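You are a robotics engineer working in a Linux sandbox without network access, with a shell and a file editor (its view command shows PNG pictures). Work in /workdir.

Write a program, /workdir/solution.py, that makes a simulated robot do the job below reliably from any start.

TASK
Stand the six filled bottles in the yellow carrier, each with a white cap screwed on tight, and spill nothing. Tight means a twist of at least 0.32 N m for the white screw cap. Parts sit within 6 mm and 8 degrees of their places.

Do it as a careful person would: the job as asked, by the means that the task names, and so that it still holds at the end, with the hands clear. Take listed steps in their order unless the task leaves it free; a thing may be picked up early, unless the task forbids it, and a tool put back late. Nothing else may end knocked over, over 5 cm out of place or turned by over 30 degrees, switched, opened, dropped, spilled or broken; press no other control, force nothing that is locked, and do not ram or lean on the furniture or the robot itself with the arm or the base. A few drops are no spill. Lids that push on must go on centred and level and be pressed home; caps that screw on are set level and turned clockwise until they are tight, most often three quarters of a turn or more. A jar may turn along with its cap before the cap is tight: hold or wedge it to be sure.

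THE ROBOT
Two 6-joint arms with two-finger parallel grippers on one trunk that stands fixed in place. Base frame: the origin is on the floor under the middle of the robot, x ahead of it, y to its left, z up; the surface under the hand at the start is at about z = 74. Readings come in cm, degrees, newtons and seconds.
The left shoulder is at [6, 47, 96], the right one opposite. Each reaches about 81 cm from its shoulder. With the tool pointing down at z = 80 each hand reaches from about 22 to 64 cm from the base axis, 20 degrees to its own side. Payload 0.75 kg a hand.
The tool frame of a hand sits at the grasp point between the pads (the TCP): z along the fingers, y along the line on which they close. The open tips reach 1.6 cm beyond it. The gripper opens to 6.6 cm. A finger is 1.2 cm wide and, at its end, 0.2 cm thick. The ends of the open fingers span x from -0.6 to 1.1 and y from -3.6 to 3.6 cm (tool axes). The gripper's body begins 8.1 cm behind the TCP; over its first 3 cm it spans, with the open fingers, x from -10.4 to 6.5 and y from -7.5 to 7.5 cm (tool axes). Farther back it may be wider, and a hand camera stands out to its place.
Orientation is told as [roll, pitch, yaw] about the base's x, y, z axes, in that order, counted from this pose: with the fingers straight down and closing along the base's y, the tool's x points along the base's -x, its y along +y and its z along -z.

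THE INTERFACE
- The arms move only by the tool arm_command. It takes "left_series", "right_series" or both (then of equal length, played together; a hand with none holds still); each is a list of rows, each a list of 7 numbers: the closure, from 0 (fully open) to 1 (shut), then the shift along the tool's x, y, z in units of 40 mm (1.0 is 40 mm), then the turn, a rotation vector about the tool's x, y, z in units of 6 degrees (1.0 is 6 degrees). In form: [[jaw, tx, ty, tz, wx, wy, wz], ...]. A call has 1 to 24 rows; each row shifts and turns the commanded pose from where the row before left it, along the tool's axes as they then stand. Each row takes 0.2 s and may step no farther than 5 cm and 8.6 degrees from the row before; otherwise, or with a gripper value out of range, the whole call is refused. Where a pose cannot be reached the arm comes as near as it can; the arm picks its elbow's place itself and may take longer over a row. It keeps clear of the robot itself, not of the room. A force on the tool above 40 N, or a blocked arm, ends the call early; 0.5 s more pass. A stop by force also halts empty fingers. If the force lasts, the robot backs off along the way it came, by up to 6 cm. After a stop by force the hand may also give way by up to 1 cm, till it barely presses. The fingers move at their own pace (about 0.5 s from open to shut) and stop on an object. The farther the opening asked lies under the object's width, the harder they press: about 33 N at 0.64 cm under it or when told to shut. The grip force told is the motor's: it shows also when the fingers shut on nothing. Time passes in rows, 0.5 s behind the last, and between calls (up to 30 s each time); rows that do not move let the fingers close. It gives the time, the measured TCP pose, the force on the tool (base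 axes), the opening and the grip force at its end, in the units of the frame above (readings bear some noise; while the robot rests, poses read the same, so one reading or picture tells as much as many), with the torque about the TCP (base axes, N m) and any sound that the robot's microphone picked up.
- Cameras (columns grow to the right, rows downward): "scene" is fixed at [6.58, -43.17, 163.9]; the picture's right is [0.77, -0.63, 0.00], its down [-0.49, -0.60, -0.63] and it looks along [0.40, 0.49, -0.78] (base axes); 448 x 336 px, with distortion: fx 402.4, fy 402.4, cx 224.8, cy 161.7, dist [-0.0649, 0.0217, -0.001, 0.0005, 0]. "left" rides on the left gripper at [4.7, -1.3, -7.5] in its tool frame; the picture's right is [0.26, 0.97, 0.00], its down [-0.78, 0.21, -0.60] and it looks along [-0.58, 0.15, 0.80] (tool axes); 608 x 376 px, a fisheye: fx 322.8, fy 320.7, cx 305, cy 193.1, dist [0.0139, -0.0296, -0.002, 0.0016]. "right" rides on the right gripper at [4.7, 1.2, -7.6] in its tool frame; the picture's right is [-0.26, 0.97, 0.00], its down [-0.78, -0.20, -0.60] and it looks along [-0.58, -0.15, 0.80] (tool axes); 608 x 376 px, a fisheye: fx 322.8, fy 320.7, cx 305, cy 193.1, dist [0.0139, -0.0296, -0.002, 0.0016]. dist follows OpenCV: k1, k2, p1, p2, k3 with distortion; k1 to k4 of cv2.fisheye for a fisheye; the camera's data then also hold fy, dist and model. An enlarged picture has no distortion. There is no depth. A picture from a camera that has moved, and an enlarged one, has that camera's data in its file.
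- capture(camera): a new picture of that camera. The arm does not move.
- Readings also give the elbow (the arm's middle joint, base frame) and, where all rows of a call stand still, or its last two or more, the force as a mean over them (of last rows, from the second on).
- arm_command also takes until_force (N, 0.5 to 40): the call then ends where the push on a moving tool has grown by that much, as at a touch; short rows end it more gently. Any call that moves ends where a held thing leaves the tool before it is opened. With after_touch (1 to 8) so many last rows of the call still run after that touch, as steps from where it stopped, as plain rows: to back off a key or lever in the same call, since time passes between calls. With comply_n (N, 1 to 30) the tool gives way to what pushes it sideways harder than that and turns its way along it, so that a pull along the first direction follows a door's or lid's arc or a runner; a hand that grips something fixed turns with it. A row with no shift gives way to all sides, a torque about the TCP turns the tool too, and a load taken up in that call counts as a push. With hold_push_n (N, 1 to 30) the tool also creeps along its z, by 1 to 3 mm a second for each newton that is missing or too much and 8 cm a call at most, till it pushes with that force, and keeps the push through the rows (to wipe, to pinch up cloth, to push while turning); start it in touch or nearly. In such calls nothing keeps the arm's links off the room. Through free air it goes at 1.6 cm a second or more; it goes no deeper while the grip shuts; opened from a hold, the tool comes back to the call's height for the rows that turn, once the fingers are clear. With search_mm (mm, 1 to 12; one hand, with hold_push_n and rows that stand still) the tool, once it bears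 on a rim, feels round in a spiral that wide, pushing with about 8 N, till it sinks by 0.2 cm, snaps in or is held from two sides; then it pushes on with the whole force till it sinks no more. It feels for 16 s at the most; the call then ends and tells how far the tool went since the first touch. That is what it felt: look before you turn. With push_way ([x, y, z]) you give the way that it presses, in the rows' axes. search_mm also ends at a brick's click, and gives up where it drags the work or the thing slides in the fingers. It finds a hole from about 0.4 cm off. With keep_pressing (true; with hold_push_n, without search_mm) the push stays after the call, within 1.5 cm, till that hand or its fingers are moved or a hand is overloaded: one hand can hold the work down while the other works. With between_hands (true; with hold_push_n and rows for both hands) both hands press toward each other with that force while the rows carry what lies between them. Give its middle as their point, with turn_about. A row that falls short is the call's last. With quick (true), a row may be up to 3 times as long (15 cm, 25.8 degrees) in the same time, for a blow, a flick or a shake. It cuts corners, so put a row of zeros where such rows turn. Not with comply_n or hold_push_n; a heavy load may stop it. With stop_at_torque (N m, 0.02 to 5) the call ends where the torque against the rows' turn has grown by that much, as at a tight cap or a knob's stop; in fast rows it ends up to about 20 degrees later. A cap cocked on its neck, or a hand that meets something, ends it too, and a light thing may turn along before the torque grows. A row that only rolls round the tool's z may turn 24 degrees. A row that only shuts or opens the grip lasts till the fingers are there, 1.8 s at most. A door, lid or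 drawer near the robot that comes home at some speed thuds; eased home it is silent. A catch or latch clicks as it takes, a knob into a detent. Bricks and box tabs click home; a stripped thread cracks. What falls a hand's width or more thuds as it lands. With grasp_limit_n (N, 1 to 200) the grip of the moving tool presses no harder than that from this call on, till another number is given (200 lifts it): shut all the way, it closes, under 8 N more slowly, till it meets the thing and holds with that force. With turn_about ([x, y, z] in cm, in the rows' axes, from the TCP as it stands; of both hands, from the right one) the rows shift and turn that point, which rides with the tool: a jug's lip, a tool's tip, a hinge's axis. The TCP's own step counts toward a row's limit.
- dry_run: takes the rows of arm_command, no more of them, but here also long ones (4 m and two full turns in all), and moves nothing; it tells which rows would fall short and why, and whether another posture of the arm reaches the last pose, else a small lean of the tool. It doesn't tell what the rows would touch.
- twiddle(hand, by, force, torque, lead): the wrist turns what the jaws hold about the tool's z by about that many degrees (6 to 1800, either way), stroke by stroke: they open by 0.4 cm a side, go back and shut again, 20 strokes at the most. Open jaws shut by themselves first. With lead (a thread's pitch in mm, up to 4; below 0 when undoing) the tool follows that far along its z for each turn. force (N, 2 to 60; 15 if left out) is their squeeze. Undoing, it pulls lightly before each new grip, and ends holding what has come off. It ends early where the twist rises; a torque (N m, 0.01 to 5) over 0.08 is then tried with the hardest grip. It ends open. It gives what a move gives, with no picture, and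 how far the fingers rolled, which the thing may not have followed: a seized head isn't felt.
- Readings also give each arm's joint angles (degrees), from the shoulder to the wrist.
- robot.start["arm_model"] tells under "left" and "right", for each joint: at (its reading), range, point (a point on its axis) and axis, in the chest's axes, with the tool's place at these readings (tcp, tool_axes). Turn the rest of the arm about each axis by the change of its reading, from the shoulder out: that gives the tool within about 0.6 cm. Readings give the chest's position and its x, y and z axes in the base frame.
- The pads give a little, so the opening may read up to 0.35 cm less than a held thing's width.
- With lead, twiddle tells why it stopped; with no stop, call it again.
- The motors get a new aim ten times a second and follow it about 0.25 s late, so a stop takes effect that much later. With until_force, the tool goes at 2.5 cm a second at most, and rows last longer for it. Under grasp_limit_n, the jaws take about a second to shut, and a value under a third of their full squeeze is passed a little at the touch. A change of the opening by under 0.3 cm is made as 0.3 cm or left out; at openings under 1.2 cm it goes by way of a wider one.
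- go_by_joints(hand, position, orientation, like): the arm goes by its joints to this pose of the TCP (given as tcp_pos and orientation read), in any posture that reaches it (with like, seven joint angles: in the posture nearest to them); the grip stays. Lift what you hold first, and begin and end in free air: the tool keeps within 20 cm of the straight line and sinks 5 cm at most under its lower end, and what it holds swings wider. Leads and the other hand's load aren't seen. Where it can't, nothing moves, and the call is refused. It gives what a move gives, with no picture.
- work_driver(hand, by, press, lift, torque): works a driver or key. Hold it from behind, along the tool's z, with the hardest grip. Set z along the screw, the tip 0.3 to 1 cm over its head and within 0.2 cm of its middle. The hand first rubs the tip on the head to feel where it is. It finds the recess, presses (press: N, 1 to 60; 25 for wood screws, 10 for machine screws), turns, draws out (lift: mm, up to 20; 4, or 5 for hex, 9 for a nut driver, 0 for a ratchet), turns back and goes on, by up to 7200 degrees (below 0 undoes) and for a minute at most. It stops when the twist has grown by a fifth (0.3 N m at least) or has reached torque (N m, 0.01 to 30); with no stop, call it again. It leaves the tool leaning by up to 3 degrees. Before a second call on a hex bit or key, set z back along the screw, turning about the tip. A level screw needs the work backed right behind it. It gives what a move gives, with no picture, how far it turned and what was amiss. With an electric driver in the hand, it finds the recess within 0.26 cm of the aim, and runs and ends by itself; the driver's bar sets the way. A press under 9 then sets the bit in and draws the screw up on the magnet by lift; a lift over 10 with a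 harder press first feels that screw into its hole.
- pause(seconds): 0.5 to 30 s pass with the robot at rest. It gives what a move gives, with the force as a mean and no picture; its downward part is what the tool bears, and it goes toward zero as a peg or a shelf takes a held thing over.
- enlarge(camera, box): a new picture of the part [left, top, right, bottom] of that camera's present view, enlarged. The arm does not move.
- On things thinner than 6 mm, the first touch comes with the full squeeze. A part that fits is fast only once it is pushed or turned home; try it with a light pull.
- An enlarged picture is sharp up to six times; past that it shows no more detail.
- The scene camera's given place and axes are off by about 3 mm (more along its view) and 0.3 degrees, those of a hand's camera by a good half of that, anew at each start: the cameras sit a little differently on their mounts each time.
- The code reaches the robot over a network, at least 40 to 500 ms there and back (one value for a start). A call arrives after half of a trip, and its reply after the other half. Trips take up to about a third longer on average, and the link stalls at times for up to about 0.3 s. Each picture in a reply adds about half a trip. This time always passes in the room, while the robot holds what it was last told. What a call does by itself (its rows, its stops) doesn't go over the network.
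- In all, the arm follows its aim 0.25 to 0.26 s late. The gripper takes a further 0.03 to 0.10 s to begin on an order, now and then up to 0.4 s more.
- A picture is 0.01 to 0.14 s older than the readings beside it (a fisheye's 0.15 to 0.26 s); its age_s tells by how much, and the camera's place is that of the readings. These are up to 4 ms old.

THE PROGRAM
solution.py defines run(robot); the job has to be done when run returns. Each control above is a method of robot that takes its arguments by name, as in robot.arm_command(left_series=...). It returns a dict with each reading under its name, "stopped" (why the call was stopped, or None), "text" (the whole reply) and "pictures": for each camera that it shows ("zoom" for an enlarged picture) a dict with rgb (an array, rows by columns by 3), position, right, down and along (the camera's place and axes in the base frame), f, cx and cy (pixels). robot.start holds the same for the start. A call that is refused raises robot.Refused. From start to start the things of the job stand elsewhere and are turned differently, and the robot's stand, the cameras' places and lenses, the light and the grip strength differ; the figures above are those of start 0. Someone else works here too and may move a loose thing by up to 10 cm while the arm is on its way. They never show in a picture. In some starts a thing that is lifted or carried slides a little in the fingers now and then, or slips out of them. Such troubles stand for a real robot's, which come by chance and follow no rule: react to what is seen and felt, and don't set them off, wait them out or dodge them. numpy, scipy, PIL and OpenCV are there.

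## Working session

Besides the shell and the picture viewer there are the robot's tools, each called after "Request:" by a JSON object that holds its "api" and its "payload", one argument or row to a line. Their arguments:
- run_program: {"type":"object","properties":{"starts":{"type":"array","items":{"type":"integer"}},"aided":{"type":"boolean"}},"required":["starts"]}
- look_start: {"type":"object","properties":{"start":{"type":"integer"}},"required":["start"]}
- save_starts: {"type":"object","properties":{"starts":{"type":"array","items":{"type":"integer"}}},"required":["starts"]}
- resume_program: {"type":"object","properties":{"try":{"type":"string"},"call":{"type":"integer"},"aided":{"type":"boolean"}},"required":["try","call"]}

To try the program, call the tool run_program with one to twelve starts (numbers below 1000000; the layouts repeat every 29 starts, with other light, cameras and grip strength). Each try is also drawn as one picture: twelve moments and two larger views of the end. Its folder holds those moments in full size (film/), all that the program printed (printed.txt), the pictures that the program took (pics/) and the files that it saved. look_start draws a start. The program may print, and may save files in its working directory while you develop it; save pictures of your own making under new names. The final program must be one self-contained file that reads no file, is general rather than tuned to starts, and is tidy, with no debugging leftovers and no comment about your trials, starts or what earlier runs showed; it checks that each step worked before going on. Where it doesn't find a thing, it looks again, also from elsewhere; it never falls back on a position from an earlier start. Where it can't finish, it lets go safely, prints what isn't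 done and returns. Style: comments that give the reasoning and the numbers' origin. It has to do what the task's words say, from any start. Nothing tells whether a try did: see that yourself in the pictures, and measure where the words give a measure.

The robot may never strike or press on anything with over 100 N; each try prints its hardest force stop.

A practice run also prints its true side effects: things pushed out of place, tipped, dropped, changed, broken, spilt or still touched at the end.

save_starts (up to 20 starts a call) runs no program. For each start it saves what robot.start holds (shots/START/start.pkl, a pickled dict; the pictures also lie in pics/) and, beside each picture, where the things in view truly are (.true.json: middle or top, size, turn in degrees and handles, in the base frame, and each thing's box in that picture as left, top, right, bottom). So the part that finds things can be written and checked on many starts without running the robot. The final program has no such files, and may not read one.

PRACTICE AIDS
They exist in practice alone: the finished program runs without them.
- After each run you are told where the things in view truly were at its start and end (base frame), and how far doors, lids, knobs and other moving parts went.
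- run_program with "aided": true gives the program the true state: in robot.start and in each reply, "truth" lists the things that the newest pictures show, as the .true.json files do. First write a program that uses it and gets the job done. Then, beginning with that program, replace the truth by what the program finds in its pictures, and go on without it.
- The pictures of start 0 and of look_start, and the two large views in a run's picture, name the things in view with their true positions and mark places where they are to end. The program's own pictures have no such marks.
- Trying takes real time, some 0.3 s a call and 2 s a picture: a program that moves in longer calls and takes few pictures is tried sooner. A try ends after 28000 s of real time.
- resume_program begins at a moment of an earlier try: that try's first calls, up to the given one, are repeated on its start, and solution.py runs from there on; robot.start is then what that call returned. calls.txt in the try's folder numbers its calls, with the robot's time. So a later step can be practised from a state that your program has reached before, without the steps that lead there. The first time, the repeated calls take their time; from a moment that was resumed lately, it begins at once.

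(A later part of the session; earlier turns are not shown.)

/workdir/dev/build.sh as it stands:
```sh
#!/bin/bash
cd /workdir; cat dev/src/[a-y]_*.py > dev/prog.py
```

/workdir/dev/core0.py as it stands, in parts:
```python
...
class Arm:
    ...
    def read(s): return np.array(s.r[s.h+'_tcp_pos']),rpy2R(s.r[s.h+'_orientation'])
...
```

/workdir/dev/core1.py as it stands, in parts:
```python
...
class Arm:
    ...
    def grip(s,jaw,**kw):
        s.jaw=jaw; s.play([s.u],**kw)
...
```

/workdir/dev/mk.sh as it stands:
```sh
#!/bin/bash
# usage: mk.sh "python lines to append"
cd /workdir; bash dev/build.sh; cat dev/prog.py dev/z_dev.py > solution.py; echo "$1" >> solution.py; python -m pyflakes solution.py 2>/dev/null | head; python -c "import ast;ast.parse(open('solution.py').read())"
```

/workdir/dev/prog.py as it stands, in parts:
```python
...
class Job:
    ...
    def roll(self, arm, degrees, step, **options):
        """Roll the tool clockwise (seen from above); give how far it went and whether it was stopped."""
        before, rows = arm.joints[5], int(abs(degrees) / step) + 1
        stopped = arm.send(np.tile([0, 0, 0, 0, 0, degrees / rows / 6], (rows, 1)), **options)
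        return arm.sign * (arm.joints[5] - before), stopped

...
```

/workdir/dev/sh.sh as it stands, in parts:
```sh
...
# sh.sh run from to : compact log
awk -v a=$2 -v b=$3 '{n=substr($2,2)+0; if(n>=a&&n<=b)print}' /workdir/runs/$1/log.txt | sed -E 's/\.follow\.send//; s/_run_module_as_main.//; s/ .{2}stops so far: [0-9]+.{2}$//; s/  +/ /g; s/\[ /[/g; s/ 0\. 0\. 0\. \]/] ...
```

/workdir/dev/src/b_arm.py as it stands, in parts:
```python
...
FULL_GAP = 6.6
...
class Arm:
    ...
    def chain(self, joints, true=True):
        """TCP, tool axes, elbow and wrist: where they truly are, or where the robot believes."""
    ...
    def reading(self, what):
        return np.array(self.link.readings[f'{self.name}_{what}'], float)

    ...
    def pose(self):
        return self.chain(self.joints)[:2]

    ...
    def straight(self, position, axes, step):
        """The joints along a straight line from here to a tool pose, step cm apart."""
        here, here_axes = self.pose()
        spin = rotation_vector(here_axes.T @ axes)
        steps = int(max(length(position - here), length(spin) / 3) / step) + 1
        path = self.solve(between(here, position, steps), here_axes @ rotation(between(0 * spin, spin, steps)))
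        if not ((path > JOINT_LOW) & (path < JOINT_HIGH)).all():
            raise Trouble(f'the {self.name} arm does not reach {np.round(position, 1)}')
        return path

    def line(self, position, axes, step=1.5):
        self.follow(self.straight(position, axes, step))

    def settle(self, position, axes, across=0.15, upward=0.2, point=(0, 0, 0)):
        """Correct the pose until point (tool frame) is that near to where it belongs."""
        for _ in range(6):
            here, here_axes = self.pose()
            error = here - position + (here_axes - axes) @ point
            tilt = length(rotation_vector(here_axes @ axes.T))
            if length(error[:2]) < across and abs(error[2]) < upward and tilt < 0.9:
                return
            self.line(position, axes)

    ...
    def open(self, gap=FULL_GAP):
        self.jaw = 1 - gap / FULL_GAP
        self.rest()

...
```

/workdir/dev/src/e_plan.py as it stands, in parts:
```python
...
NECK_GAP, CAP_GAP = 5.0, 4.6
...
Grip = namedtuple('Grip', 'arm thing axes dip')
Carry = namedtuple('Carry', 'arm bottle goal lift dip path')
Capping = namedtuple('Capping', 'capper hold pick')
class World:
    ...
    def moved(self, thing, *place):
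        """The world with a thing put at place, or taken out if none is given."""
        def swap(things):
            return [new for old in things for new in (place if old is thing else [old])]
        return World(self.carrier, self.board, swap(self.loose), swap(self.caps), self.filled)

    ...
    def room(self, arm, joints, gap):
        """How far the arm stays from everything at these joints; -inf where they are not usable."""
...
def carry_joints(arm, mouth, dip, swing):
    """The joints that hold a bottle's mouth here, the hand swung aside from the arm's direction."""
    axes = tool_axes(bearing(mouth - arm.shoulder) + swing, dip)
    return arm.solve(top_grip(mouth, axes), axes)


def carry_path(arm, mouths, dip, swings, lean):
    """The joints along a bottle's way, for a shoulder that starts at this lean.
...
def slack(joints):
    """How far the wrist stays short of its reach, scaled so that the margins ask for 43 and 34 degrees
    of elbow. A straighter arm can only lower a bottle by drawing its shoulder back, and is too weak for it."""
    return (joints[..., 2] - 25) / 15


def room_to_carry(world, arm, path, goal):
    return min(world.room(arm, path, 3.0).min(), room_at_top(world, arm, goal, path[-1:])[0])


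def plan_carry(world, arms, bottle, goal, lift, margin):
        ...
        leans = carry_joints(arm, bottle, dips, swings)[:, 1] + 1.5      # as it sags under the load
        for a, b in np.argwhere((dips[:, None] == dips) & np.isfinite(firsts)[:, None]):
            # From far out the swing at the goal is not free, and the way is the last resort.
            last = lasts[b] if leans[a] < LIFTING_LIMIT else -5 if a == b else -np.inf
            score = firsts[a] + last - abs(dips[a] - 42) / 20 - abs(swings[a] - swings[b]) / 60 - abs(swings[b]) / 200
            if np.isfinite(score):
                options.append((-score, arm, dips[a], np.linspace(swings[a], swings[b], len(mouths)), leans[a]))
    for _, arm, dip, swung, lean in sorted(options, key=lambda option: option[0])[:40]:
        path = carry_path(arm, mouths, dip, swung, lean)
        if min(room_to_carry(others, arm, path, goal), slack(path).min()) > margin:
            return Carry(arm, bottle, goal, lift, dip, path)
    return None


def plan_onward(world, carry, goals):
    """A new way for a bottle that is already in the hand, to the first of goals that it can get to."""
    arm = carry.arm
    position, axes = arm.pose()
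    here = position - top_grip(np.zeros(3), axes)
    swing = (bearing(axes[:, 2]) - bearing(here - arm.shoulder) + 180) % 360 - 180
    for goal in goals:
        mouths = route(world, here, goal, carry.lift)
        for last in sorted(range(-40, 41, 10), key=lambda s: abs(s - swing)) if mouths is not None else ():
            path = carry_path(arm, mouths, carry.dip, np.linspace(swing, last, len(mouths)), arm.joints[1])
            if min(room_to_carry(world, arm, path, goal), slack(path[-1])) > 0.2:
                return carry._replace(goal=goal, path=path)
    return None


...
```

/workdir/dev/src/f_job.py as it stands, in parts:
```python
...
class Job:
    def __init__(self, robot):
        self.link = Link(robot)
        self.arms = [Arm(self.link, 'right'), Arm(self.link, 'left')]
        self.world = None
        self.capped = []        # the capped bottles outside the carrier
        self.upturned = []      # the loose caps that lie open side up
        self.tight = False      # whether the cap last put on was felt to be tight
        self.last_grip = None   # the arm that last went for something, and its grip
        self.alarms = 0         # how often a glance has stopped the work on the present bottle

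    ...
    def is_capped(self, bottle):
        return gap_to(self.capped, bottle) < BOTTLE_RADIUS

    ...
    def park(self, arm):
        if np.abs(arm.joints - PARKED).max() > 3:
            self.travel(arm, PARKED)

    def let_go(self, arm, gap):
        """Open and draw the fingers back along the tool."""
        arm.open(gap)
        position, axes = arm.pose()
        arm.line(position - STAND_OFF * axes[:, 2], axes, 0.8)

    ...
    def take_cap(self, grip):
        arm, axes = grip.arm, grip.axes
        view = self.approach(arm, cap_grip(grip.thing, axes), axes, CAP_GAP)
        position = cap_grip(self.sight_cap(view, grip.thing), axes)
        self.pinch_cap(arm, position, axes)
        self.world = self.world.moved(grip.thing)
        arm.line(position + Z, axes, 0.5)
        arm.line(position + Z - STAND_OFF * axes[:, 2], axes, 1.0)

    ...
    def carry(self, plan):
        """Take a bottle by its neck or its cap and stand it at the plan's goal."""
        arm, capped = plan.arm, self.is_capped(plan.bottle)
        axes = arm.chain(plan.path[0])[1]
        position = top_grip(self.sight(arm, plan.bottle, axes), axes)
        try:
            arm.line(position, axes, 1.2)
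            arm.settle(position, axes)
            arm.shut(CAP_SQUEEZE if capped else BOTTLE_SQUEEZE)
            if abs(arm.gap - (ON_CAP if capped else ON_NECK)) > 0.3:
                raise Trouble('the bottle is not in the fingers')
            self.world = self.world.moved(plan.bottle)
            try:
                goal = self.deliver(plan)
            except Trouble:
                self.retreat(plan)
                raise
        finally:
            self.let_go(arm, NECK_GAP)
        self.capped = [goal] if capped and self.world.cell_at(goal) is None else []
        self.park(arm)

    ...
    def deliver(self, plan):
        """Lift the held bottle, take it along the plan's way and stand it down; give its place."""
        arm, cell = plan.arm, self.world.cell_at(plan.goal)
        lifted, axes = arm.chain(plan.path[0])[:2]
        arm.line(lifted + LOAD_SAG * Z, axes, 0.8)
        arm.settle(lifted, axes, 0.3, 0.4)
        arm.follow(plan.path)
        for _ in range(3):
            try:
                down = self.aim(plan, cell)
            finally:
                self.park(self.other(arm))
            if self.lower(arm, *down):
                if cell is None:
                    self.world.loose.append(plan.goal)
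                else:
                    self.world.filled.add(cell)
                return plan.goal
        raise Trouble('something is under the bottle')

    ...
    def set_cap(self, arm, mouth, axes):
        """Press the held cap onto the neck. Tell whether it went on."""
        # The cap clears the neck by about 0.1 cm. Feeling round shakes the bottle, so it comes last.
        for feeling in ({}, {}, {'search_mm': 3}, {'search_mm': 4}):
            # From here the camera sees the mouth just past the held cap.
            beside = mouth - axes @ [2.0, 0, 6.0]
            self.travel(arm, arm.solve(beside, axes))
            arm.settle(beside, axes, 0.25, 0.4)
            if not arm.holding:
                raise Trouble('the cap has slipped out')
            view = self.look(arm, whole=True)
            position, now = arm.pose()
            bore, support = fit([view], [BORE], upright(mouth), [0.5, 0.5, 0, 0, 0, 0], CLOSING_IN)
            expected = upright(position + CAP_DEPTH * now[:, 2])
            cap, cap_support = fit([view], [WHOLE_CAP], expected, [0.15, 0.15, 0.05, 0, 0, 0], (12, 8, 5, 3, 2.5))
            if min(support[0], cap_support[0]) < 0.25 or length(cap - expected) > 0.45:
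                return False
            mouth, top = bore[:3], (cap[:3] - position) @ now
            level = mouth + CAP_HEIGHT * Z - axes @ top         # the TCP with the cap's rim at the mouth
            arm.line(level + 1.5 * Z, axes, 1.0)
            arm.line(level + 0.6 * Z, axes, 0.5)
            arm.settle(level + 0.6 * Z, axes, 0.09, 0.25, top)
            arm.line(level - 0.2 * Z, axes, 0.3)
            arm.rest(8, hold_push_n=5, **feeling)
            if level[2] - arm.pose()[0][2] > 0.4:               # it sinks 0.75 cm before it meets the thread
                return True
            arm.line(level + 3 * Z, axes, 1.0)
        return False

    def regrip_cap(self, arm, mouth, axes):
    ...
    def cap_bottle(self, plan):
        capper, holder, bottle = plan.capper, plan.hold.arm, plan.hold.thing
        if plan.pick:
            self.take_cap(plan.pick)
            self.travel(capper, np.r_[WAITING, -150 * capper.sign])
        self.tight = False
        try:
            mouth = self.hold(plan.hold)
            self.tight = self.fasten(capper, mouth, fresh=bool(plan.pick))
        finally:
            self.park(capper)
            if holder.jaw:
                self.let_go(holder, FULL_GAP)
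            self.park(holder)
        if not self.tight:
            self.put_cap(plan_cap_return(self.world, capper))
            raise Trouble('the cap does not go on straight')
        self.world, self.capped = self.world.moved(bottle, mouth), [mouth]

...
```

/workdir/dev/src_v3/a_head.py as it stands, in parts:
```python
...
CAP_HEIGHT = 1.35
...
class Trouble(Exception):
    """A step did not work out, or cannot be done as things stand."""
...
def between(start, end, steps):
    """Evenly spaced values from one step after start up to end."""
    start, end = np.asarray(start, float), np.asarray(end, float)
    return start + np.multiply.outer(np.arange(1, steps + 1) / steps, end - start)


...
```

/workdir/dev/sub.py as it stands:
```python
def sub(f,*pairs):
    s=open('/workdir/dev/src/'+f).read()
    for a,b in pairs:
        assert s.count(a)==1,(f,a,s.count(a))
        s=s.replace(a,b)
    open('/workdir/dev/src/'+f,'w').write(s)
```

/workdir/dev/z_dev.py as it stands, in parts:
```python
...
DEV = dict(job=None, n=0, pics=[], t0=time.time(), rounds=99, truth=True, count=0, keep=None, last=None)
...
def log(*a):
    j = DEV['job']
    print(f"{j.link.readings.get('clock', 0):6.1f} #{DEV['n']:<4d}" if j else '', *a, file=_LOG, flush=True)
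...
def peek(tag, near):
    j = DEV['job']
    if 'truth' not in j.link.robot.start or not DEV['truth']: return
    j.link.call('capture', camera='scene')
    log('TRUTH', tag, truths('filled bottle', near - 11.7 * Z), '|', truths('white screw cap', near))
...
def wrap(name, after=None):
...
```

```bash
cd /workdir; cp -r dev/src dev/src_v4; cd dev; python - <<'E'
from sub import sub
sub('b_arm.py' if 'def settle' in open('src/b_arm.py').read() else 'a_head.py',
("""            here, here_axes = self.pose()
            error = here""","""            here, here_axes = self.pose()
            if self.reading('force')[2] > 8:    # more than friction: it has come down on something
                position = np.r_[position[:2], here[2] + 0.25]
            error = here"""))
sub('e_plan.py',
("'arm bottle goal lift dip path'","'arm bottle axes goal lift dip path'"),
("""        path = carry_path(arm, mouths, dip, swung, lean)
        if min(room_to_carry(others, arm, path, goal), slack(path).min()) > margin:
            return Carry(arm, bottle, goal, lift, dip, path)
""","""        grip, path = carry_joints(arm, bottle, dip, swung[0]), carry_path(arm, mouths, dip, swung, lean)
        lifting = others.room(arm, between(grip, path[0], 6), 3.0)
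        if min(lifting.min(), room_to_carry(others, arm, path, goal), slack(path).min()) > margin:
            return Carry(arm, bottle, arm.chain(grip)[1], goal, lift, dip, path)
"""))
sub('f_job.py',
("""        arm, capped = plan.arm, self.is_capped(plan.bottle)
        axes = arm.chain(plan.path[0])[1]
""","""        arm, axes, capped = plan.arm, plan.axes, self.is_capped(plan.bottle)
"""),
("""        arm.settle(lifted, axes, 0.3, 0.4)
""","""        arm.settle(lifted, axes, 0.3, 0.4)
        if cell is not None and arm.pose()[0][2] < lifted[2] - 1.5:
            raise Trouble('the bottle cannot be lifted over the rim')
"""),
("""        self.last_grip = None ""","""        self.cap_grip = 0.0     # how far over a held cap's rim the TCP read when it was taken
        self.last_grip = None """),
("""        self.world = self.world.moved(grip.thing)
        arm.line(position + Z""","""        self.cap_grip = arm.pose()[0][2] - grip.thing[2] + CAP_HEIGHT
        self.world = self.world.moved(grip.thing)
        arm.line(position + Z"""),
("""            level = mouth + CAP_HEIGHT * Z - axes @ top         # the TCP with the cap's rim at the mouth
""","""            # The TCP with the cap's rim at the mouth. Counted from the grip, its height is free of the arm's error.
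            level = np.r_[(mouth - axes @ top)[:2], mouth[2] + self.cap_grip]
"""),
("""> 0.4:               # it sinks 0.75 cm before it meets the thread
                return True
            arm.line(level + 3 * Z, axes, 1.0)
        return False
""","""> 0.35:     # it sinks 0.73 cm before it meets the thread
                return True
            self.lift_cap(arm)
        return False

    def lift_cap(self, arm):
        \"\"\"Lift the held cap off the neck; if the thread keeps it, leave it there.\"\"\"
        position, axes = arm.pose()
        arm.line(position + 3 * Z, axes, 1.0)
        if arm.pose()[0][2] < position[2] + 1.4:    # a free hand trails its command by 1 cm at most
            arm.line(position, axes, 0.5)
            self.let_go(arm, CAP_GAP)
            raise Trouble('the cap is caught on the neck')
"""),
("""        position, axes = arm.pose()
        arm.line(position + 3 * Z, axes, 0.5)

    def fasten""","""        self.lift_cap(arm)

    def fasten"""),
("""            self.park(capper)
            if holder.jaw:
                self.let_go(holder, FULL_GAP)
            self.park(holder)
""","""            try:
                self.park(capper)
            finally:    # whatever else happens, the holder must not go off with the bottle
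                if holder.jaw:
                    self.let_go(holder, FULL_GAP)
            self.park(holder)
"""))
E
sed -i 's/self\.cap_grip\b/self.over_rim/g' src/f_job.py; grep -n over_rim src/f_job.py; cd ..; bash dev/build.sh; (python dev/t8.py 0 0 1 2 3 4 5 6 7 8 9 10 11 12 13 > /tmp/a.txt &  python dev/t8.py 0 14 15 16 18 19 20 21 22 23 24 25 26 27 28 > /tmp/b.txt; wait); cut -c1-150 /tmp/a.txt /tmp/b.txt
```

```text
32:        self.over_rim = 0.0     # how far over a held cap's rim the TCP read when it was taken
209:        self.over_rim = arm.pose()[0][2] - grip.thing[2] + CAP_HEIGHT
410:            level = np.r_[(mouth - axes @ top)[:2], mouth[2] + self.over_rim]
0 [49.6  1. ]  -ll -rr rrl(32,53) lll rrr cl70 lll t10
1 [54.6 -4. ]  lll(31,57) rrr(30,59) cr70 rrr cl70 <30> lll cl70 rrr cl45 llr(37,48) t27
2 [49.6 -9. ]  -ll(31,58) rrr cl70 llr cr70 lll cr45 rrr cr45 rrr t50
3 [49.6  1. ]  rrl -rr lll rrr lll rlr t7
4 [ 54.6 -14. ]  <35> lrr rrr rrr <29> lll(37,48) <39> lrr cl70 rrr t8
5 [ 49.6 -14. ]  llr(32,52) rrr rrr cr70 <31> lll cr70 llr(38,46) cr55 rrr t15
6 [ 49.6 -14. ]  -lr(33,51) lrr rrr rrr cl55 rrr cl55 <33> llr t27
7 [44.6 -4. ]  lll rrr rrr lll cr70 rrr cr70 llr t42
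8 [49.6  1. ]  -ll rrr lll rlr lll cr55 rrr t17
9 [ 49.6 -14. ]  rrr rrr lrr lll rrr cl45 llr t24
10 [54.6 -9. ]  rrr(34,52) rrr cl70 rrr lll cl70 <34> llr(39,44) cl55 llr t44
11 [49.6  1. ]  rrr lll rrr lll rlr cr55 lll t10
12 [49.6  1. ]  -ll -rr lll rrr llr cr45 rrl t19
13 [49.6  1. ]  -rr llr lll rrl lll cr55 rrr t13
14 [49.6 -9. ]  lll(31,58) rrr lrr lll rrr cr70 rrr t14
15 [49.6  1. ]  -ll -rr rrl rrr cr70 lll cr55 llr(31,55) t30
16 [49.6 -9. ]  -ll(31,58) llr(36,49) rrr rrr rrr cl55 llr t31
18 [49.6  1. ]  -rr lll rrr lll cl70 rrr cr55 lll t14
19 [49.6  1. ]  -rr rrr lll cl45 rrr cl70 lll t15
20 [54.6  1. ]  -rr lll(35,50) rrl(38,46) <28> rrr <28> lrr cl70 lll t11
21 [49.6 -4. ]  -ll rrr llr rrr rrr cr45 llr t37
22 [49.6  1. ]  -rr lll rrr lll rrr cr55 lll t10
23 [49.6 -9. ]  -ll(33,53) rrr llr(32,46) rrr cr55 rrr cl55 llr t30
24 [49.6  1. ]  -ll -rr lll rrr lll cr70 rrr t10
25 [54.6 -4. ]  rrr(30,59) lll(31,57) rrr rrr <29> lrr cl70 llr(36,48) t14
26 [49.6 -9. ]  lll(33,53) rrr lrr lll cr70 rrr cr55 rrr t16
27 [49.6  1. ]  -ll -rr lll lll rlr cl70 rrl t30
28 [49.6  1. ]  rrl rrr lll rrr lll rlr t12
```

```bash
cd /workdir; cat > dev/x_cock.py <<'E'
_screw1 = Job.screw
def _screw2(self, arm, turned):
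    DEV['screws'] = n = DEV.get('screws', 0) + 1
    if n == 1:
        self.roll(arm, 130, 12, hold_push_n=5); log('INJECT cocked'); peek('partly', arm.pose()[0]); return False
    if n == 3:
        self.roll(arm, DEV['part'], 12, hold_push_n=5); log('INJECT caught'); peek('partly', arm.pose()[0]); self.lift_cap(arm); log('CAME OFF'); return False
    return _screw1(self, arm, turned)
Job.screw = _screw2
wrap('unscrew', lambda j, a, r: peek('unscrewed', a[0].pose()[0])); wrap('lift_cap'); wrap('regrip_cap')
_stow1 = Job.stow
def _stow2(self):
    r = _stow1(self)
    if len(self.world.filled) >= 2: raise Enough
    return r
Job.stow = _stow2
_run1 = run
def run(robot):
    DEV['part'] = 60 if robot.start['right_tcp_pos'][2] > 100 else 150
    _run1(robot)
E
bash dev/mk.sh "$(cat dev/x_cock.py)"
```

```text
(no output)
```

Request:
{"api": "run_program", "payload": {
  "starts": [0,13,26,20],
  "aided": true
}}

```text
start 0: the program ran to its end; ended at 1036 s after 502 calls; force stops 0; side effects: none; picture: runs/025_start0/film.png
truly, at the start (base frame, cm): filled bottle middle [54.6, 18.5, 86.7], turned -90.0 degrees; filled bottle middle [54.1, 38.6, 85.7], turned -49.0 degrees; filled bottle middle [45.3, 17.9, 86.7], turned 104.0 degrees; filled bottle middle [50.4, -15.6, 86.7], turned -166.0 degrees; filled bottle middle [56.2, -25.5, 86.7], turned -45.0 degrees; filled bottle middle [37.8, -16.2, 86.7], turned 70.0 degrees; white screw cap middle [29.5, 1.1, 75.7], turned 98.0 degrees; white screw cap middle [37.4, 13.5, 75.7], turned -100.0 degrees; white screw cap middle [36.5, 5.4, 75.7], turned 70.0 degrees; white screw cap middle [31.3, 5.8, 75.7], turned -88.0 degrees; white screw cap middle [38.1, -23.6, 75.7], turned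 -163.0 degrees; white screw cap middle [32.5, -4.3, 75.7], turned -128.0 degrees; grey work board middle [44.1, 1.0, 74.5], turned -90.0 degrees; bottle carrier middle [49.6, 1.0, 79.6], turned -90.0 degrees; blue water sample middle [44.7, -34.5, 75.4], turned -178.0 degrees; brown sample box left front ear middle [35.9, -43.2, 74.1], turned to -0.0 degrees (shut 90.0, open 0.0)
truly, at the end (base frame, cm): filled bottle middle [54.6, 18.5, 86.7], turned -90.0 degrees; filled bottle middle [54.1, 38.6, 85.7], turned -49.0 degrees; filled bottle middle [53.0, 8.2, 87.2], turned 103.0 degrees; filled bottle middle [50.4, -15.6, 86.7], turned -166.0 degrees; filled bottle middle [56.2, -25.5, 86.7], turned -45.0 degrees; filled bottle middle [53.3, 1.0, 87.2], turned 78.0 degrees; white screw cap middle [29.5, 1.1, 75.7], turned 98.0 degrees; white screw cap middle [37.4, 13.5, 75.7], turned -100.0 degrees; white screw cap middle [53.0, 8.2, 98.5], turned 177.0 degrees; white screw cap middle [31.3, 5.8, 75.7], turned -88.0 degrees; white screw cap middle [38.1, -23.6, 75.7], turned -163.0 degrees; white screw cap middle [53.3, 1.0, 98.5], turned 43.0 degrees
truly, parts that move: brown sample box left front ear turns from 90 (shut) to 0 (open) degrees: -0 at the start, -0 to -0 on the way, -0 at the end; brown sample box left side turns from 90 (shut) to 0 (open) degrees: 0 at the start, 0 to 0 on the way, 0 at the end; brown sample box left back ear turns from 90 (shut) to 0 (open) degrees: 0 at the start, 0 to 0 on the way, 0 at the end; brown sample box left lid wing turns from 90 (shut) to 0 (open) degrees: 0 at the start, 0 to 0 on the way, 0 at the end; brown sample box front wall turns from 90 (shut) to 0 (open) degrees: -0 at the start, -0 to -0 on the way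, -0 at the end; brown sample box back wall turns from 90 (shut) to 0 (open) degrees: -0 at the start, -0 to -0 on the way, -0 at the end
Looking again: the cap does not go on straight
Looking again: the cap is caught on the neck
filled 2 real 1676

start 13: the program ran to its end; ended at 975 s after 481 calls; force stops 0; side effects: none; picture: runs/025_start13/film.png
truly, at the start (base frame, cm): filled bottle middle [54.6, 18.5, 86.7], turned -90.0 degrees; filled bottle middle [54.1, 38.6, 85.7], turned 33.0 degrees; filled bottle middle [32.3, 27.9, 86.7], turned 49.0 degrees; filled bottle middle [54.6, -16.5, 86.7], turned -90.0 degrees; filled bottle middle [51.6, -26.0, 86.7], turned -90.0 degrees; filled bottle middle [44.6, -19.0, 86.7], turned -90.0 degrees; white screw cap middle [37.1, 18.7, 75.7], turned 83.0 degrees; white screw cap middle [42.7, 24.4, 75.7], turned -113.0 degrees; white screw cap middle [38.7, -2.4, 75.7], turned 144.0 degrees; white screw cap middle [35.7, -17.7, 75.7], turned -4.0 degrees; white screw cap middle [33.2, 12.8, 75.7], turned -156.0 degrees; white screw cap middle [33.4, -22.3, 75.7], turned 6.0 degrees; blue water sample middle [44.6, -34.5, 75.4], turned -178.0 degrees; bottle carrier middle [49.6, 1.0, 79.6], turned -90.0 degrees; grey work board middle [44.1, 1.0, 74.5], turned -90.0 degrees; brown sample box left front ear middle [35.9, -43.2, 74.1], turned to -0.0 degrees (shut 90.0, open 0.0)
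truly, at the end (base frame, cm): filled bottle middle [54.6, 18.5, 86.7], turned -90.0 degrees; filled bottle middle [54.1, 38.6, 85.7], turned 33.0 degrees; filled bottle middle [53.1, -6.4, 87.2], turned 5.0 degrees; filled bottle middle [54.6, -16.5, 86.7], turned -90.0 degrees; filled bottle middle [51.6, -26.0, 86.7], turned -90.0 degrees; filled bottle middle [52.9, 1.3, 87.2], turned -90.0 degrees; white screw cap middle [53.1, -6.4, 98.5], turned -125.0 degrees; white screw cap middle [42.7, 24.4, 75.7], turned -113.0 degrees; white screw cap middle [38.7, -2.4, 75.7], turned 144.0 degrees; white screw cap middle [35.7, -17.7, 75.7], turned -4.0 degrees; white screw cap middle [33.2, 12.8, 75.7], turned -156.0 degrees; white screw cap middle [52.9, 1.3, 98.5], turned -45.0 degrees
truly, parts that move: brown sample box left front ear turns from 90 (shut) to 0 (open) degrees: -0 at the start, -0 to -0 on the way, -0 at the end; brown sample box left side turns from 90 (shut) to 0 (open) degrees: 0 at the start, 0 to 0 on the way, 0 at the end; brown sample box left back ear turns from 90 (shut) to 0 (open) degrees: 0 at the start, 0 to 0 on the way, 0 at the end; brown sample box left lid wing turns from 90 (shut) to 0 (open) degrees: 0 at the start, 0 to 0 on the way, 0 at the end; brown sample box inner wall turns from 90 (shut) to 0 (open) degrees: 0 at the start, 0 to 0 on the way, 0 at the end
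Looking again: the cap does not go on straight
Looking again: the left arm does not reach [ 32.2   4.9 112.9]
filled 2 real 1816

start 26: the program ran to its end; ended at 1314 s after 684 calls; force stops 0; side effects: none; picture: runs/025_start26/film.png
truly, at the start (base frame, cm): filled bottle middle [53.7, 7.2, 86.7], turned -17.0 degrees; filled bottle middle [52.5, 21.7, 86.7], turned 75.0 degrees; filled bottle middle [44.6, 11.0, 86.7], turned -90.0 degrees; filled bottle middle [54.6, -26.5, 86.7], turned -90.0 degrees; filled bottle middle [59.1, -35.3, 86.7], turned 17.0 degrees; filled bottle middle [43.1, -29.7, 86.7], turned -137.0 degrees; white screw cap middle [34.5, 14.3, 75.7], turned 101.0 degrees; white screw cap middle [30.6, -25.2, 75.7], turned -24.0 degrees; white screw cap middle [30.4, -13.8, 75.7], turned 57.0 degrees; white screw cap middle [38.3, 3.0, 75.7], turned 149.0 degrees; white screw cap middle [34.9, -33.7, 75.7], turned -123.0 degrees; white screw cap middle [31.8, -5.2, 75.7], turned -16.0 degrees; grey work board middle [44.1, -9.0, 74.5], turned -90.0 degrees; bottle carrier middle [49.6, -9.0, 79.6], turned -90.0 degrees; blue water sample middle [44.7, -44.5, 75.4], turned -178.0 degrees; six-pack leaflet middle [74.7, -7.3, 87.3], turned -91.0 degrees
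truly, at the end (base frame, cm): filled bottle middle [53.7, 7.2, 86.7], turned -17.0 degrees; filled bottle middle [52.5, 21.7, 86.7], turned 75.0 degrees; filled bottle middle [43.1, 14.3, 86.7], turned -85.0 degrees; filled bottle middle [53.5, -9.2, 87.2], turned -87.0 degrees; filled bottle middle [59.1, -35.3, 86.7], turned 17.0 degrees; filled bottle middle [53.4, -1.6, 87.2], turned -110.0 degrees; white screw cap middle [34.5, 14.3, 75.7], turned 101.0 degrees; white screw cap middle [30.7, -25.1, 75.7], turned -24.0 degrees; white screw cap middle [30.4, -13.8, 75.7], turned 57.0 degrees; white screw cap middle [53.4, -1.6, 98.5], turned 5.0 degrees; white screw cap middle [34.9, -33.7, 75.7], turned -123.0 degrees; white screw cap middle [53.5, -9.2, 98.5], turned -170.0 degrees
truly, parts that move: brown sample box left front ear turns from 90 (shut) to 0 (open) degrees: -0 at the start, -0 to -0 on the way, -0 at the end; brown sample box left side turns from 90 (shut) to 0 (open) degrees: 0 at the start, 0 to 0 on the way, 0 at the end; brown sample box left back ear turns from 90 (shut) to 0 (open) degrees: 0 at the start, 0 to 0 on the way, 0 at the end
Looking again: the cap does not go on straight
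Looking again: the cap does not go on straight
Looking again: the cap is not where it should be
Looking again: the cap is not where it should be
filled 2 real 2740

start 20: the program ran to its end; ended at 995 s after 468 calls; force stops 0; side effects: none; picture: runs/025_start20/film.png
truly, at the start (base frame, cm): filled bottle middle [59.0, 16.5, 86.7], turned 179.0 degrees; filled bottle middle [56.6, 28.0, 86.7], turned -90.0 degrees; filled bottle middle [46.3, 23.2, 86.7], turned -75.0 degrees; filled bottle middle [61.1, -16.9, 86.7], turned -167.0 degrees; filled bottle middle [56.6, -26.0, 86.7], turned -90.0 degrees; filled bottle middle [40.6, -15.7, 86.7], turned 72.0 degrees; white screw cap middle [39.5, 24.8, 75.7], turned -92.0 degrees; white screw cap middle [42.9, 15.2, 75.7], turned -4.0 degrees; white screw cap middle [34.9, -5.1, 75.7], turned 154.0 degrees; white screw cap middle [41.8, -3.8, 75.7], turned -170.0 degrees; white screw cap middle [45.9, -26.0, 75.7], turned 92.0 degrees; white screw cap middle [39.4, -24.8, 75.7], turned -169.0 degrees; grey work board middle [49.1, 1.0, 74.5], turned -90.0 degrees; bottle carrier middle [54.6, 1.0, 79.6], turned -90.0 degrees; blue water sample middle [49.6, -34.5, 75.4], turned -178.0 degrees; brown sample box left front ear middle [40.9, -43.2, 74.1], turned to -0.0 degrees (shut 90.0, open 0.0)
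truly, at the end (base frame, cm): filled bottle middle [59.0, 16.5, 86.7], turned 179.0 degrees; filled bottle middle [56.6, 28.0, 86.7], turned -90.0 degrees; filled bottle middle [58.4, 0.9, 87.2], turned -110.0 degrees; filled bottle middle [61.1, -16.9, 86.7], turned -167.0 degrees; filled bottle middle [56.6, -26.0, 86.7], turned -90.0 degrees; filled bottle middle [58.1, -5.9, 87.2], turned 77.0 degrees; white screw cap middle [58.4, 0.9, 98.5], turned 35.0 degrees; white screw cap middle [42.9, 15.2, 75.7], turned -4.0 degrees; white screw cap middle [58.1, -5.9, 98.5], turned -162.0 degrees; white screw cap middle [41.8, -3.8, 75.7], turned -170.0 degrees; white screw cap middle [45.9, -26.0, 75.7], turned 92.0 degrees; white screw cap middle [39.4, -24.8, 75.7], turned -169.0 degrees
truly, parts that move: brown sample box left front ear turns from 90 (shut) to 0 (open) degrees: -0 at the start, -0 to -0 on the way, -0 at the end; brown sample box left side turns from 90 (shut) to 0 (open) degrees: 0 at the start, 0 to 0 on the way, 0 at the end; brown sample box left back ear turns from 90 (shut) to 0 (open) degrees: 0 at the start, 0 to 0 on the way, 0 at the end; brown sample box front wall turns from 90 (shut) to 0 (open) degrees: -0 at the start, -0 to -0 on the way, -0 at the end
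Looking again: the cap does not go on straight
Looking again: the cap is caught on the neck
filled 2 real 1675
```

```bash
cd /workdir; for s in 0 13 26 20; do echo == $s; grep -E "INJECT|TRUTH (partly|unscrewed|screwed|set)|CAME|TROUBLE step|STOCK|TWIST|>> (regrip|put_cap|turn_over)|TROUBLE put" runs/025_start$s/log.txt | sed -E 's/bottles \[\[.*\]\] capped/capped/; s/caps \[\[.*//' | cut -c1-170; done
```

```text
== 0
 153.2 #72   STOCK True [49.85  1.36 75.    0.    0.    0.64] capped 0 filled [] 
 235.9 #114  TRUTH set True bottle [ 38.25 -15.78  86.7 ] top 98.4 tilt 0 yaw 69.0 | ew cap [ 38.35 -15.67  98.4 ] top 99.0 tilt 0 yaw -84.0
 238.9 #115  INJECT cocked
 238.9 #116  TRUTH partly bottle [ 38.25 -15.68  86.7 ] top 98.4 tilt 0 yaw 69.0 | ew cap [ 38.35 -15.77  98.2 ] top 98.9 tilt 0 yaw 147.0
 303.1 #120  TRUTH unscrewed bottle [ 37.04 -15.49  86.8 ] top 98.7 tilt 2 yaw 86.0 | ew cap [ 37.55 -15.68 101.6 ] top 102.3 tilt 2 yaw -48.0
 318.4 #125  >> put_cap [37.  -1.8 76.4]
 341.1 #138  TROUBLE step the cap does not go on straight
 370.6 #160  STOCK False [49.88  1.4  75.    0.    0.    0.67] capped 0 filled [] 
 496.3 #212  STOCK True [49.87  1.36 75.    0.    0.    0.69] capped 0 filled [] 
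 574.5 #257  TRUTH set True bottle [ 36.74 -15.09  86.7 ] top 98.4 tilt 0 yaw 86.0 | ew cap [ 36.74 -15.09  98.3 ] top 99.0 tilt 0 yaw 51.0
 607.3 #276  TWIST 0.55
 607.3 #277  TRUTH screwed True bottle [ 36.44 -14.9   86.7 ] top 98.4 tilt 0 yaw 74.0 | ew cap [ 36.44 -14.9   98.  ] top 98.7 tilt 0 yaw 38.0
 728.3 #349  TRUTH set True bottle [45.26 18.31 86.7 ] top 98.4 tilt 0 yaw 105.0 | ew cap [45.26 18.31 98.3 ] top 99.0 tilt 0 yaw 179.0
 731.8 #350  INJECT caught
 731.8 #351  TRUTH partly bottle [45.16 18.3  86.7 ] top 98.4 tilt 0 yaw 105.0 | ew cap [45.16 18.4  98.2 ] top 98.9 tilt 0 yaw 29.0
 755.5 #362  TROUBLE step the cap is caught on the neck
 785.1 #384  STOCK False [49.89  1.4  75.    0.    0.    0.61] capped 1 filled [4] 
 908.9 #436  STOCK True [49.89  1.37 75.    0.    0.    0.66] capped 1 filled [4] 
 942.1 #451  >> regrip_cap
 973.9 #471  TWIST 0.53
 973.9 #472  TRUTH screwed True bottle [45.36 18.31 86.7 ] top 98.5 tilt 1 yaw 105.0 | ew cap [45.36 18.41 98.  ] top 98.7 tilt 1 yaw 178.0
== 13
 159.4 #72   STOCK True [49.72  1.2  75.    0.    0.    0.19] capped 0 filled [] 
 241.5 #112  TRUTH set True bottle [ 44.88 -18.82  86.7 ] top 98.4 tilt 0 yaw -89.0 | ew cap [ 44.88 -18.82  98.4 ] top 99.0 tilt 1 yaw 137.0
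 244.8 #113  INJECT cocked
 244.8 #114  TRUTH partly bottle [ 44.88 -18.82  86.7 ] top 98.4 tilt 0 yaw -89.0 | ew cap [ 44.88 -18.82  98.2 ] top 98.9 tilt 0 yaw 7.0
 297.9 #118  TRUTH unscrewed bottle [ 44.68 -18.92  86.7 ] top 98.4 tilt 0 yaw -89.0 | ew cap [ 44.68 -18.82 101.9 ] top 102.6 tilt 0 yaw -174.0
 313.5 #123  >> put_cap [ 30.6 -28.   76.4]
 333.2 #136  TROUBLE step the cap does not go on straight
 364.8 #158  STOCK True [49.73  1.19 75.    0.    0.    0.19] capped 0 filled [] 
 429.4 #199  TRUTH set True bottle [ 44.78 -18.82  86.7 ] top 98.4 tilt 0 yaw -90.0 | ew cap [ 44.78 -18.92  98.3 ] top 99.0 tilt 0 yaw -43.0
 458.8 #215  TWIST 0.44
 458.8 #216  TRUTH screwed True bottle [ 44.78 -18.72  86.7 ] top 98.4 tilt 0 yaw -90.0 | ew cap [ 44.78 -18.72  98.  ] top 98.7 tilt 0 yaw -45.0
 645.2 #323  TRUTH set True bottle [32.41  4.54 86.7 ] top 98.4 tilt 0 yaw 25.0 | ew cap [32.4   4.64 98.4 ] top 99.1 tilt 1 yaw -115.0
 647.5 #324  INJECT caught
 647.5 #325  TRUTH partly bottle [32.41  4.44 86.7 ] top 98.5 tilt 1 yaw 25.0 | ew cap [32.4   4.64 98.3 ] top 99.0 tilt 1 yaw -175.0
 670.5 #335  TROUBLE step the left arm does not reach [ 32.2   4.9 112.9]
 702.2 #357  STOCK False [49.75  1.24 75.    0.    0.    0.02] capped 0 filled [4] 
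 830.9 #409  STOCK True [49.73  1.22 75.    0.    0.    0.25] capped 1 filled [4] 
 863.7 #422  >> regrip_cap
 906.3 #448  TWIST 0.46
 906.3 #449  TRUTH screwed True bottle [32.91  4.44 86.7 ] top 98.5 tilt 0 yaw 25.0 | ew cap [32.91  4.54 98.1 ] top 98.8 tilt 1 yaw -105.0
== 26
 167.3 #75   STOCK True [49.34 -9.32 75.    0.    0.   -0.32] capped 0 filled [] 
 293.2 #138  TRUTH set False bottle [42.88 14.21 86.7 ] top 98.4 tilt 0 yaw -85.0 | ew cap [ 42.39  16.22 103.6 ] top 104.2 tilt 0 yaw 140.0
 309.5 #143  >> put_cap [30.2 -0.1 76.4]
 332.6 #156  TROUBLE step the cap does not go on straight
 369.0 #181  STOCK True [49.34 -9.34 75.    0.    0.   -0.35] capped 0 filled [] 
 442.8 #226  TRUTH set True bottle [42.88 14.11 86.7 ] top 98.4 tilt 0 yaw -85.0 | ew cap [42.98 14.11 98.3 ] top 99.0 tilt 1 yaw 136.0
 446.1 #227  INJECT cocked
 446.1 #228  TRUTH partly bottle [43.08 13.91 86.7 ] top 98.4 tilt 0 yaw -85.0 | ew cap [43.08 14.01 98.2 ] top 98.9 tilt 1 yaw 7.0
 499.3 #232  TRUTH unscrewed bottle [42.98 14.01 86.7 ] top 98.4 tilt 0 yaw -85.0 | ew cap [ 43.08  14.01 100.7 ] top 101.4 tilt 1 yaw 176.0
 514.8 #237  >> put_cap [30.2 -0.1 76.4]
 537.6 #250  TROUBLE step the cap does not go on straight
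 573.8 #275  STOCK True [49.36 -9.33 75.    0.    0.   -0.37] capped 0 filled [] 
 589.9 #282  TROUBLE step the cap is not where it should be
 633.0 #309  STOCK True [49.36 -9.32 75.    0.    0.   -0.3 ] capped 0 filled [] 
 750.5 #379  TRUTH set True bottle [ 36.18 -20.35  86.7 ] top 98.4 tilt 0 yaw -121.0 | ew cap [ 36.18 -20.35  98.3 ] top 99.0 tilt 0 yaw -7.0
 778.3 #394  TWIST 0.51
 778.3 #395  TRUTH screwed True bottle [ 36.38 -20.25  86.7 ] top 98.4 tilt 0 yaw -122.0 | ew cap [ 36.38 -20.25  98.  ] top 98.7 tilt 1 yaw -8.0
 961.0 #500  TRUTH set True bottle [ 36.58 -20.15  86.7 ] top 98.4 tilt 0 yaw -71.0 | ew cap [ 36.58 -20.15  98.4 ] top 99.0 tilt 0 yaw -40.0
 964.7 #501  INJECT caught
 964.7 #502  TRUTH partly bottle [ 36.58 -20.15  86.7 ] top 98.4 tilt 0 yaw -71.0 | ew cap [ 36.58 -20.15  98.2 ] top 98.9 tilt 0 yaw 171.0
 966.6 #503  CAME OFF
 993.5 #507  TRUTH unscrewed bottle [ 36.28 -20.35  86.7 ] top 98.5 tilt 1 yaw -72.0 | ew cap [53.19 -1.95 98.5 ] top 99.2 tilt 0 yaw 5.0
1009.3 #512  >> put_cap [30.2 -0.1 76.4]
1027.1 #524  TROUBLE put_cap the cap is not where it should be
1027.1 #524  TROUBLE step the cap is not where it should be
1069.0 #550  STOCK True [49.39 -9.31 75.    0.    0.   -0.35] capped 0 filled [5] 
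1069.0 #550  >> turn_over [ 29.1 -28.6  76.4]
1125.9 #578  >> put_cap [30.2 -0.1 76.4]
1222.2 #638  TRUTH set True bottle [ 35.78 -20.35  86.7 ] top 98.4 tilt 0 yaw -84.0 | ew cap [ 35.78 -20.25  98.4 ] top 99.1 tilt 1 yaw -167.0
1248.7 #652  TWIST 0.52
1248.7 #653  TRUTH screwed True bottle [ 35.78 -20.35  86.7 ] top 98.5 tilt 1 yaw -84.0 | ew cap [ 35.68 -20.35  98.1 ] top 98.8 tilt 1 yaw -168.0
== 20
 179.7 #75   STOCK True [54.68  1.72 75.    0.    0.    0.59] capped 0 filled [] 
 273.1 #116  TRUTH set True bottle [ 40.85 -15.12  86.7 ] top 98.4 tilt 0 yaw 73.0 | ew cap [ 40.85 -15.22  98.3 ] top 99.0 tilt 0 yaw 7.0
 276.8 #117  INJECT cocked
 276.8 #118  TRUTH partly bottle [ 40.85 -15.12  86.7 ] top 98.4 tilt 0 yaw 73.0 | ew cap [ 40.85 -15.12  98.2 ] top 98.9 tilt 1 yaw -122.0
 331.5 #122  TRUTH unscrewed bottle [ 40.95 -15.12  86.7 ] top 98.4 tilt 0 yaw 73.0 | ew cap [ 40.85 -15.22 101.2 ] top 101.9 tilt 0 yaw 64.0
 348.2 #127  >> put_cap [35.4  0.5 76.4]
 375.6 #141  TROUBLE step the cap does not go on straight
 415.7 #166  STOCK True [54.68  1.73 75.    0.    0.    0.64] capped 0 filled [] 
 494.0 #210  TRUTH set True bottle [ 40.95 -15.12  86.7 ] top 98.4 tilt 0 yaw 73.0 | ew cap [ 40.95 -15.02  98.3 ] top 99.0 tilt 0 yaw -166.0
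 527.5 #227  TWIST 0.54
 527.5 #228  TRUTH screwed True bottle [ 41.05 -14.92  86.8 ] top 98.5 tilt 1 yaw 72.0 | ew cap [ 40.85 -14.82  98.1 ] top 98.8 tilt 2 yaw -168.0
 725.6 #331  TRUTH set True bottle [37.31  8.74 86.7 ] top 98.4 tilt 0 yaw -96.0 | ew cap [37.31  8.74 98.3 ] top 99.0 tilt 1 yaw 40.0
 728.3 #332  INJECT caught
 728.3 #333  TRUTH partly bottle [37.31  8.74 86.7 ] top 98.4 tilt 0 yaw -96.0 | ew cap [37.31  8.74 98.3 ] top 99.0 tilt 1 yaw -19.0
 755.0 #344  TROUBLE step the cap is caught on the neck
 795.2 #369  STOCK True [54.7   1.72 75.    0.    0.    0.67] capped 1 filled [3] 
 868.5 #406  >> regrip_cap
 920.4 #434  TWIST 0.47
 920.4 #435  TRUTH screwed True bottle [37.49 10.44 86.7 ] top 98.5 tilt 1 yaw -111.0 | ew cap [37.49 10.54 98.1 ] top 98.7 tilt 1 yaw 32.0
```

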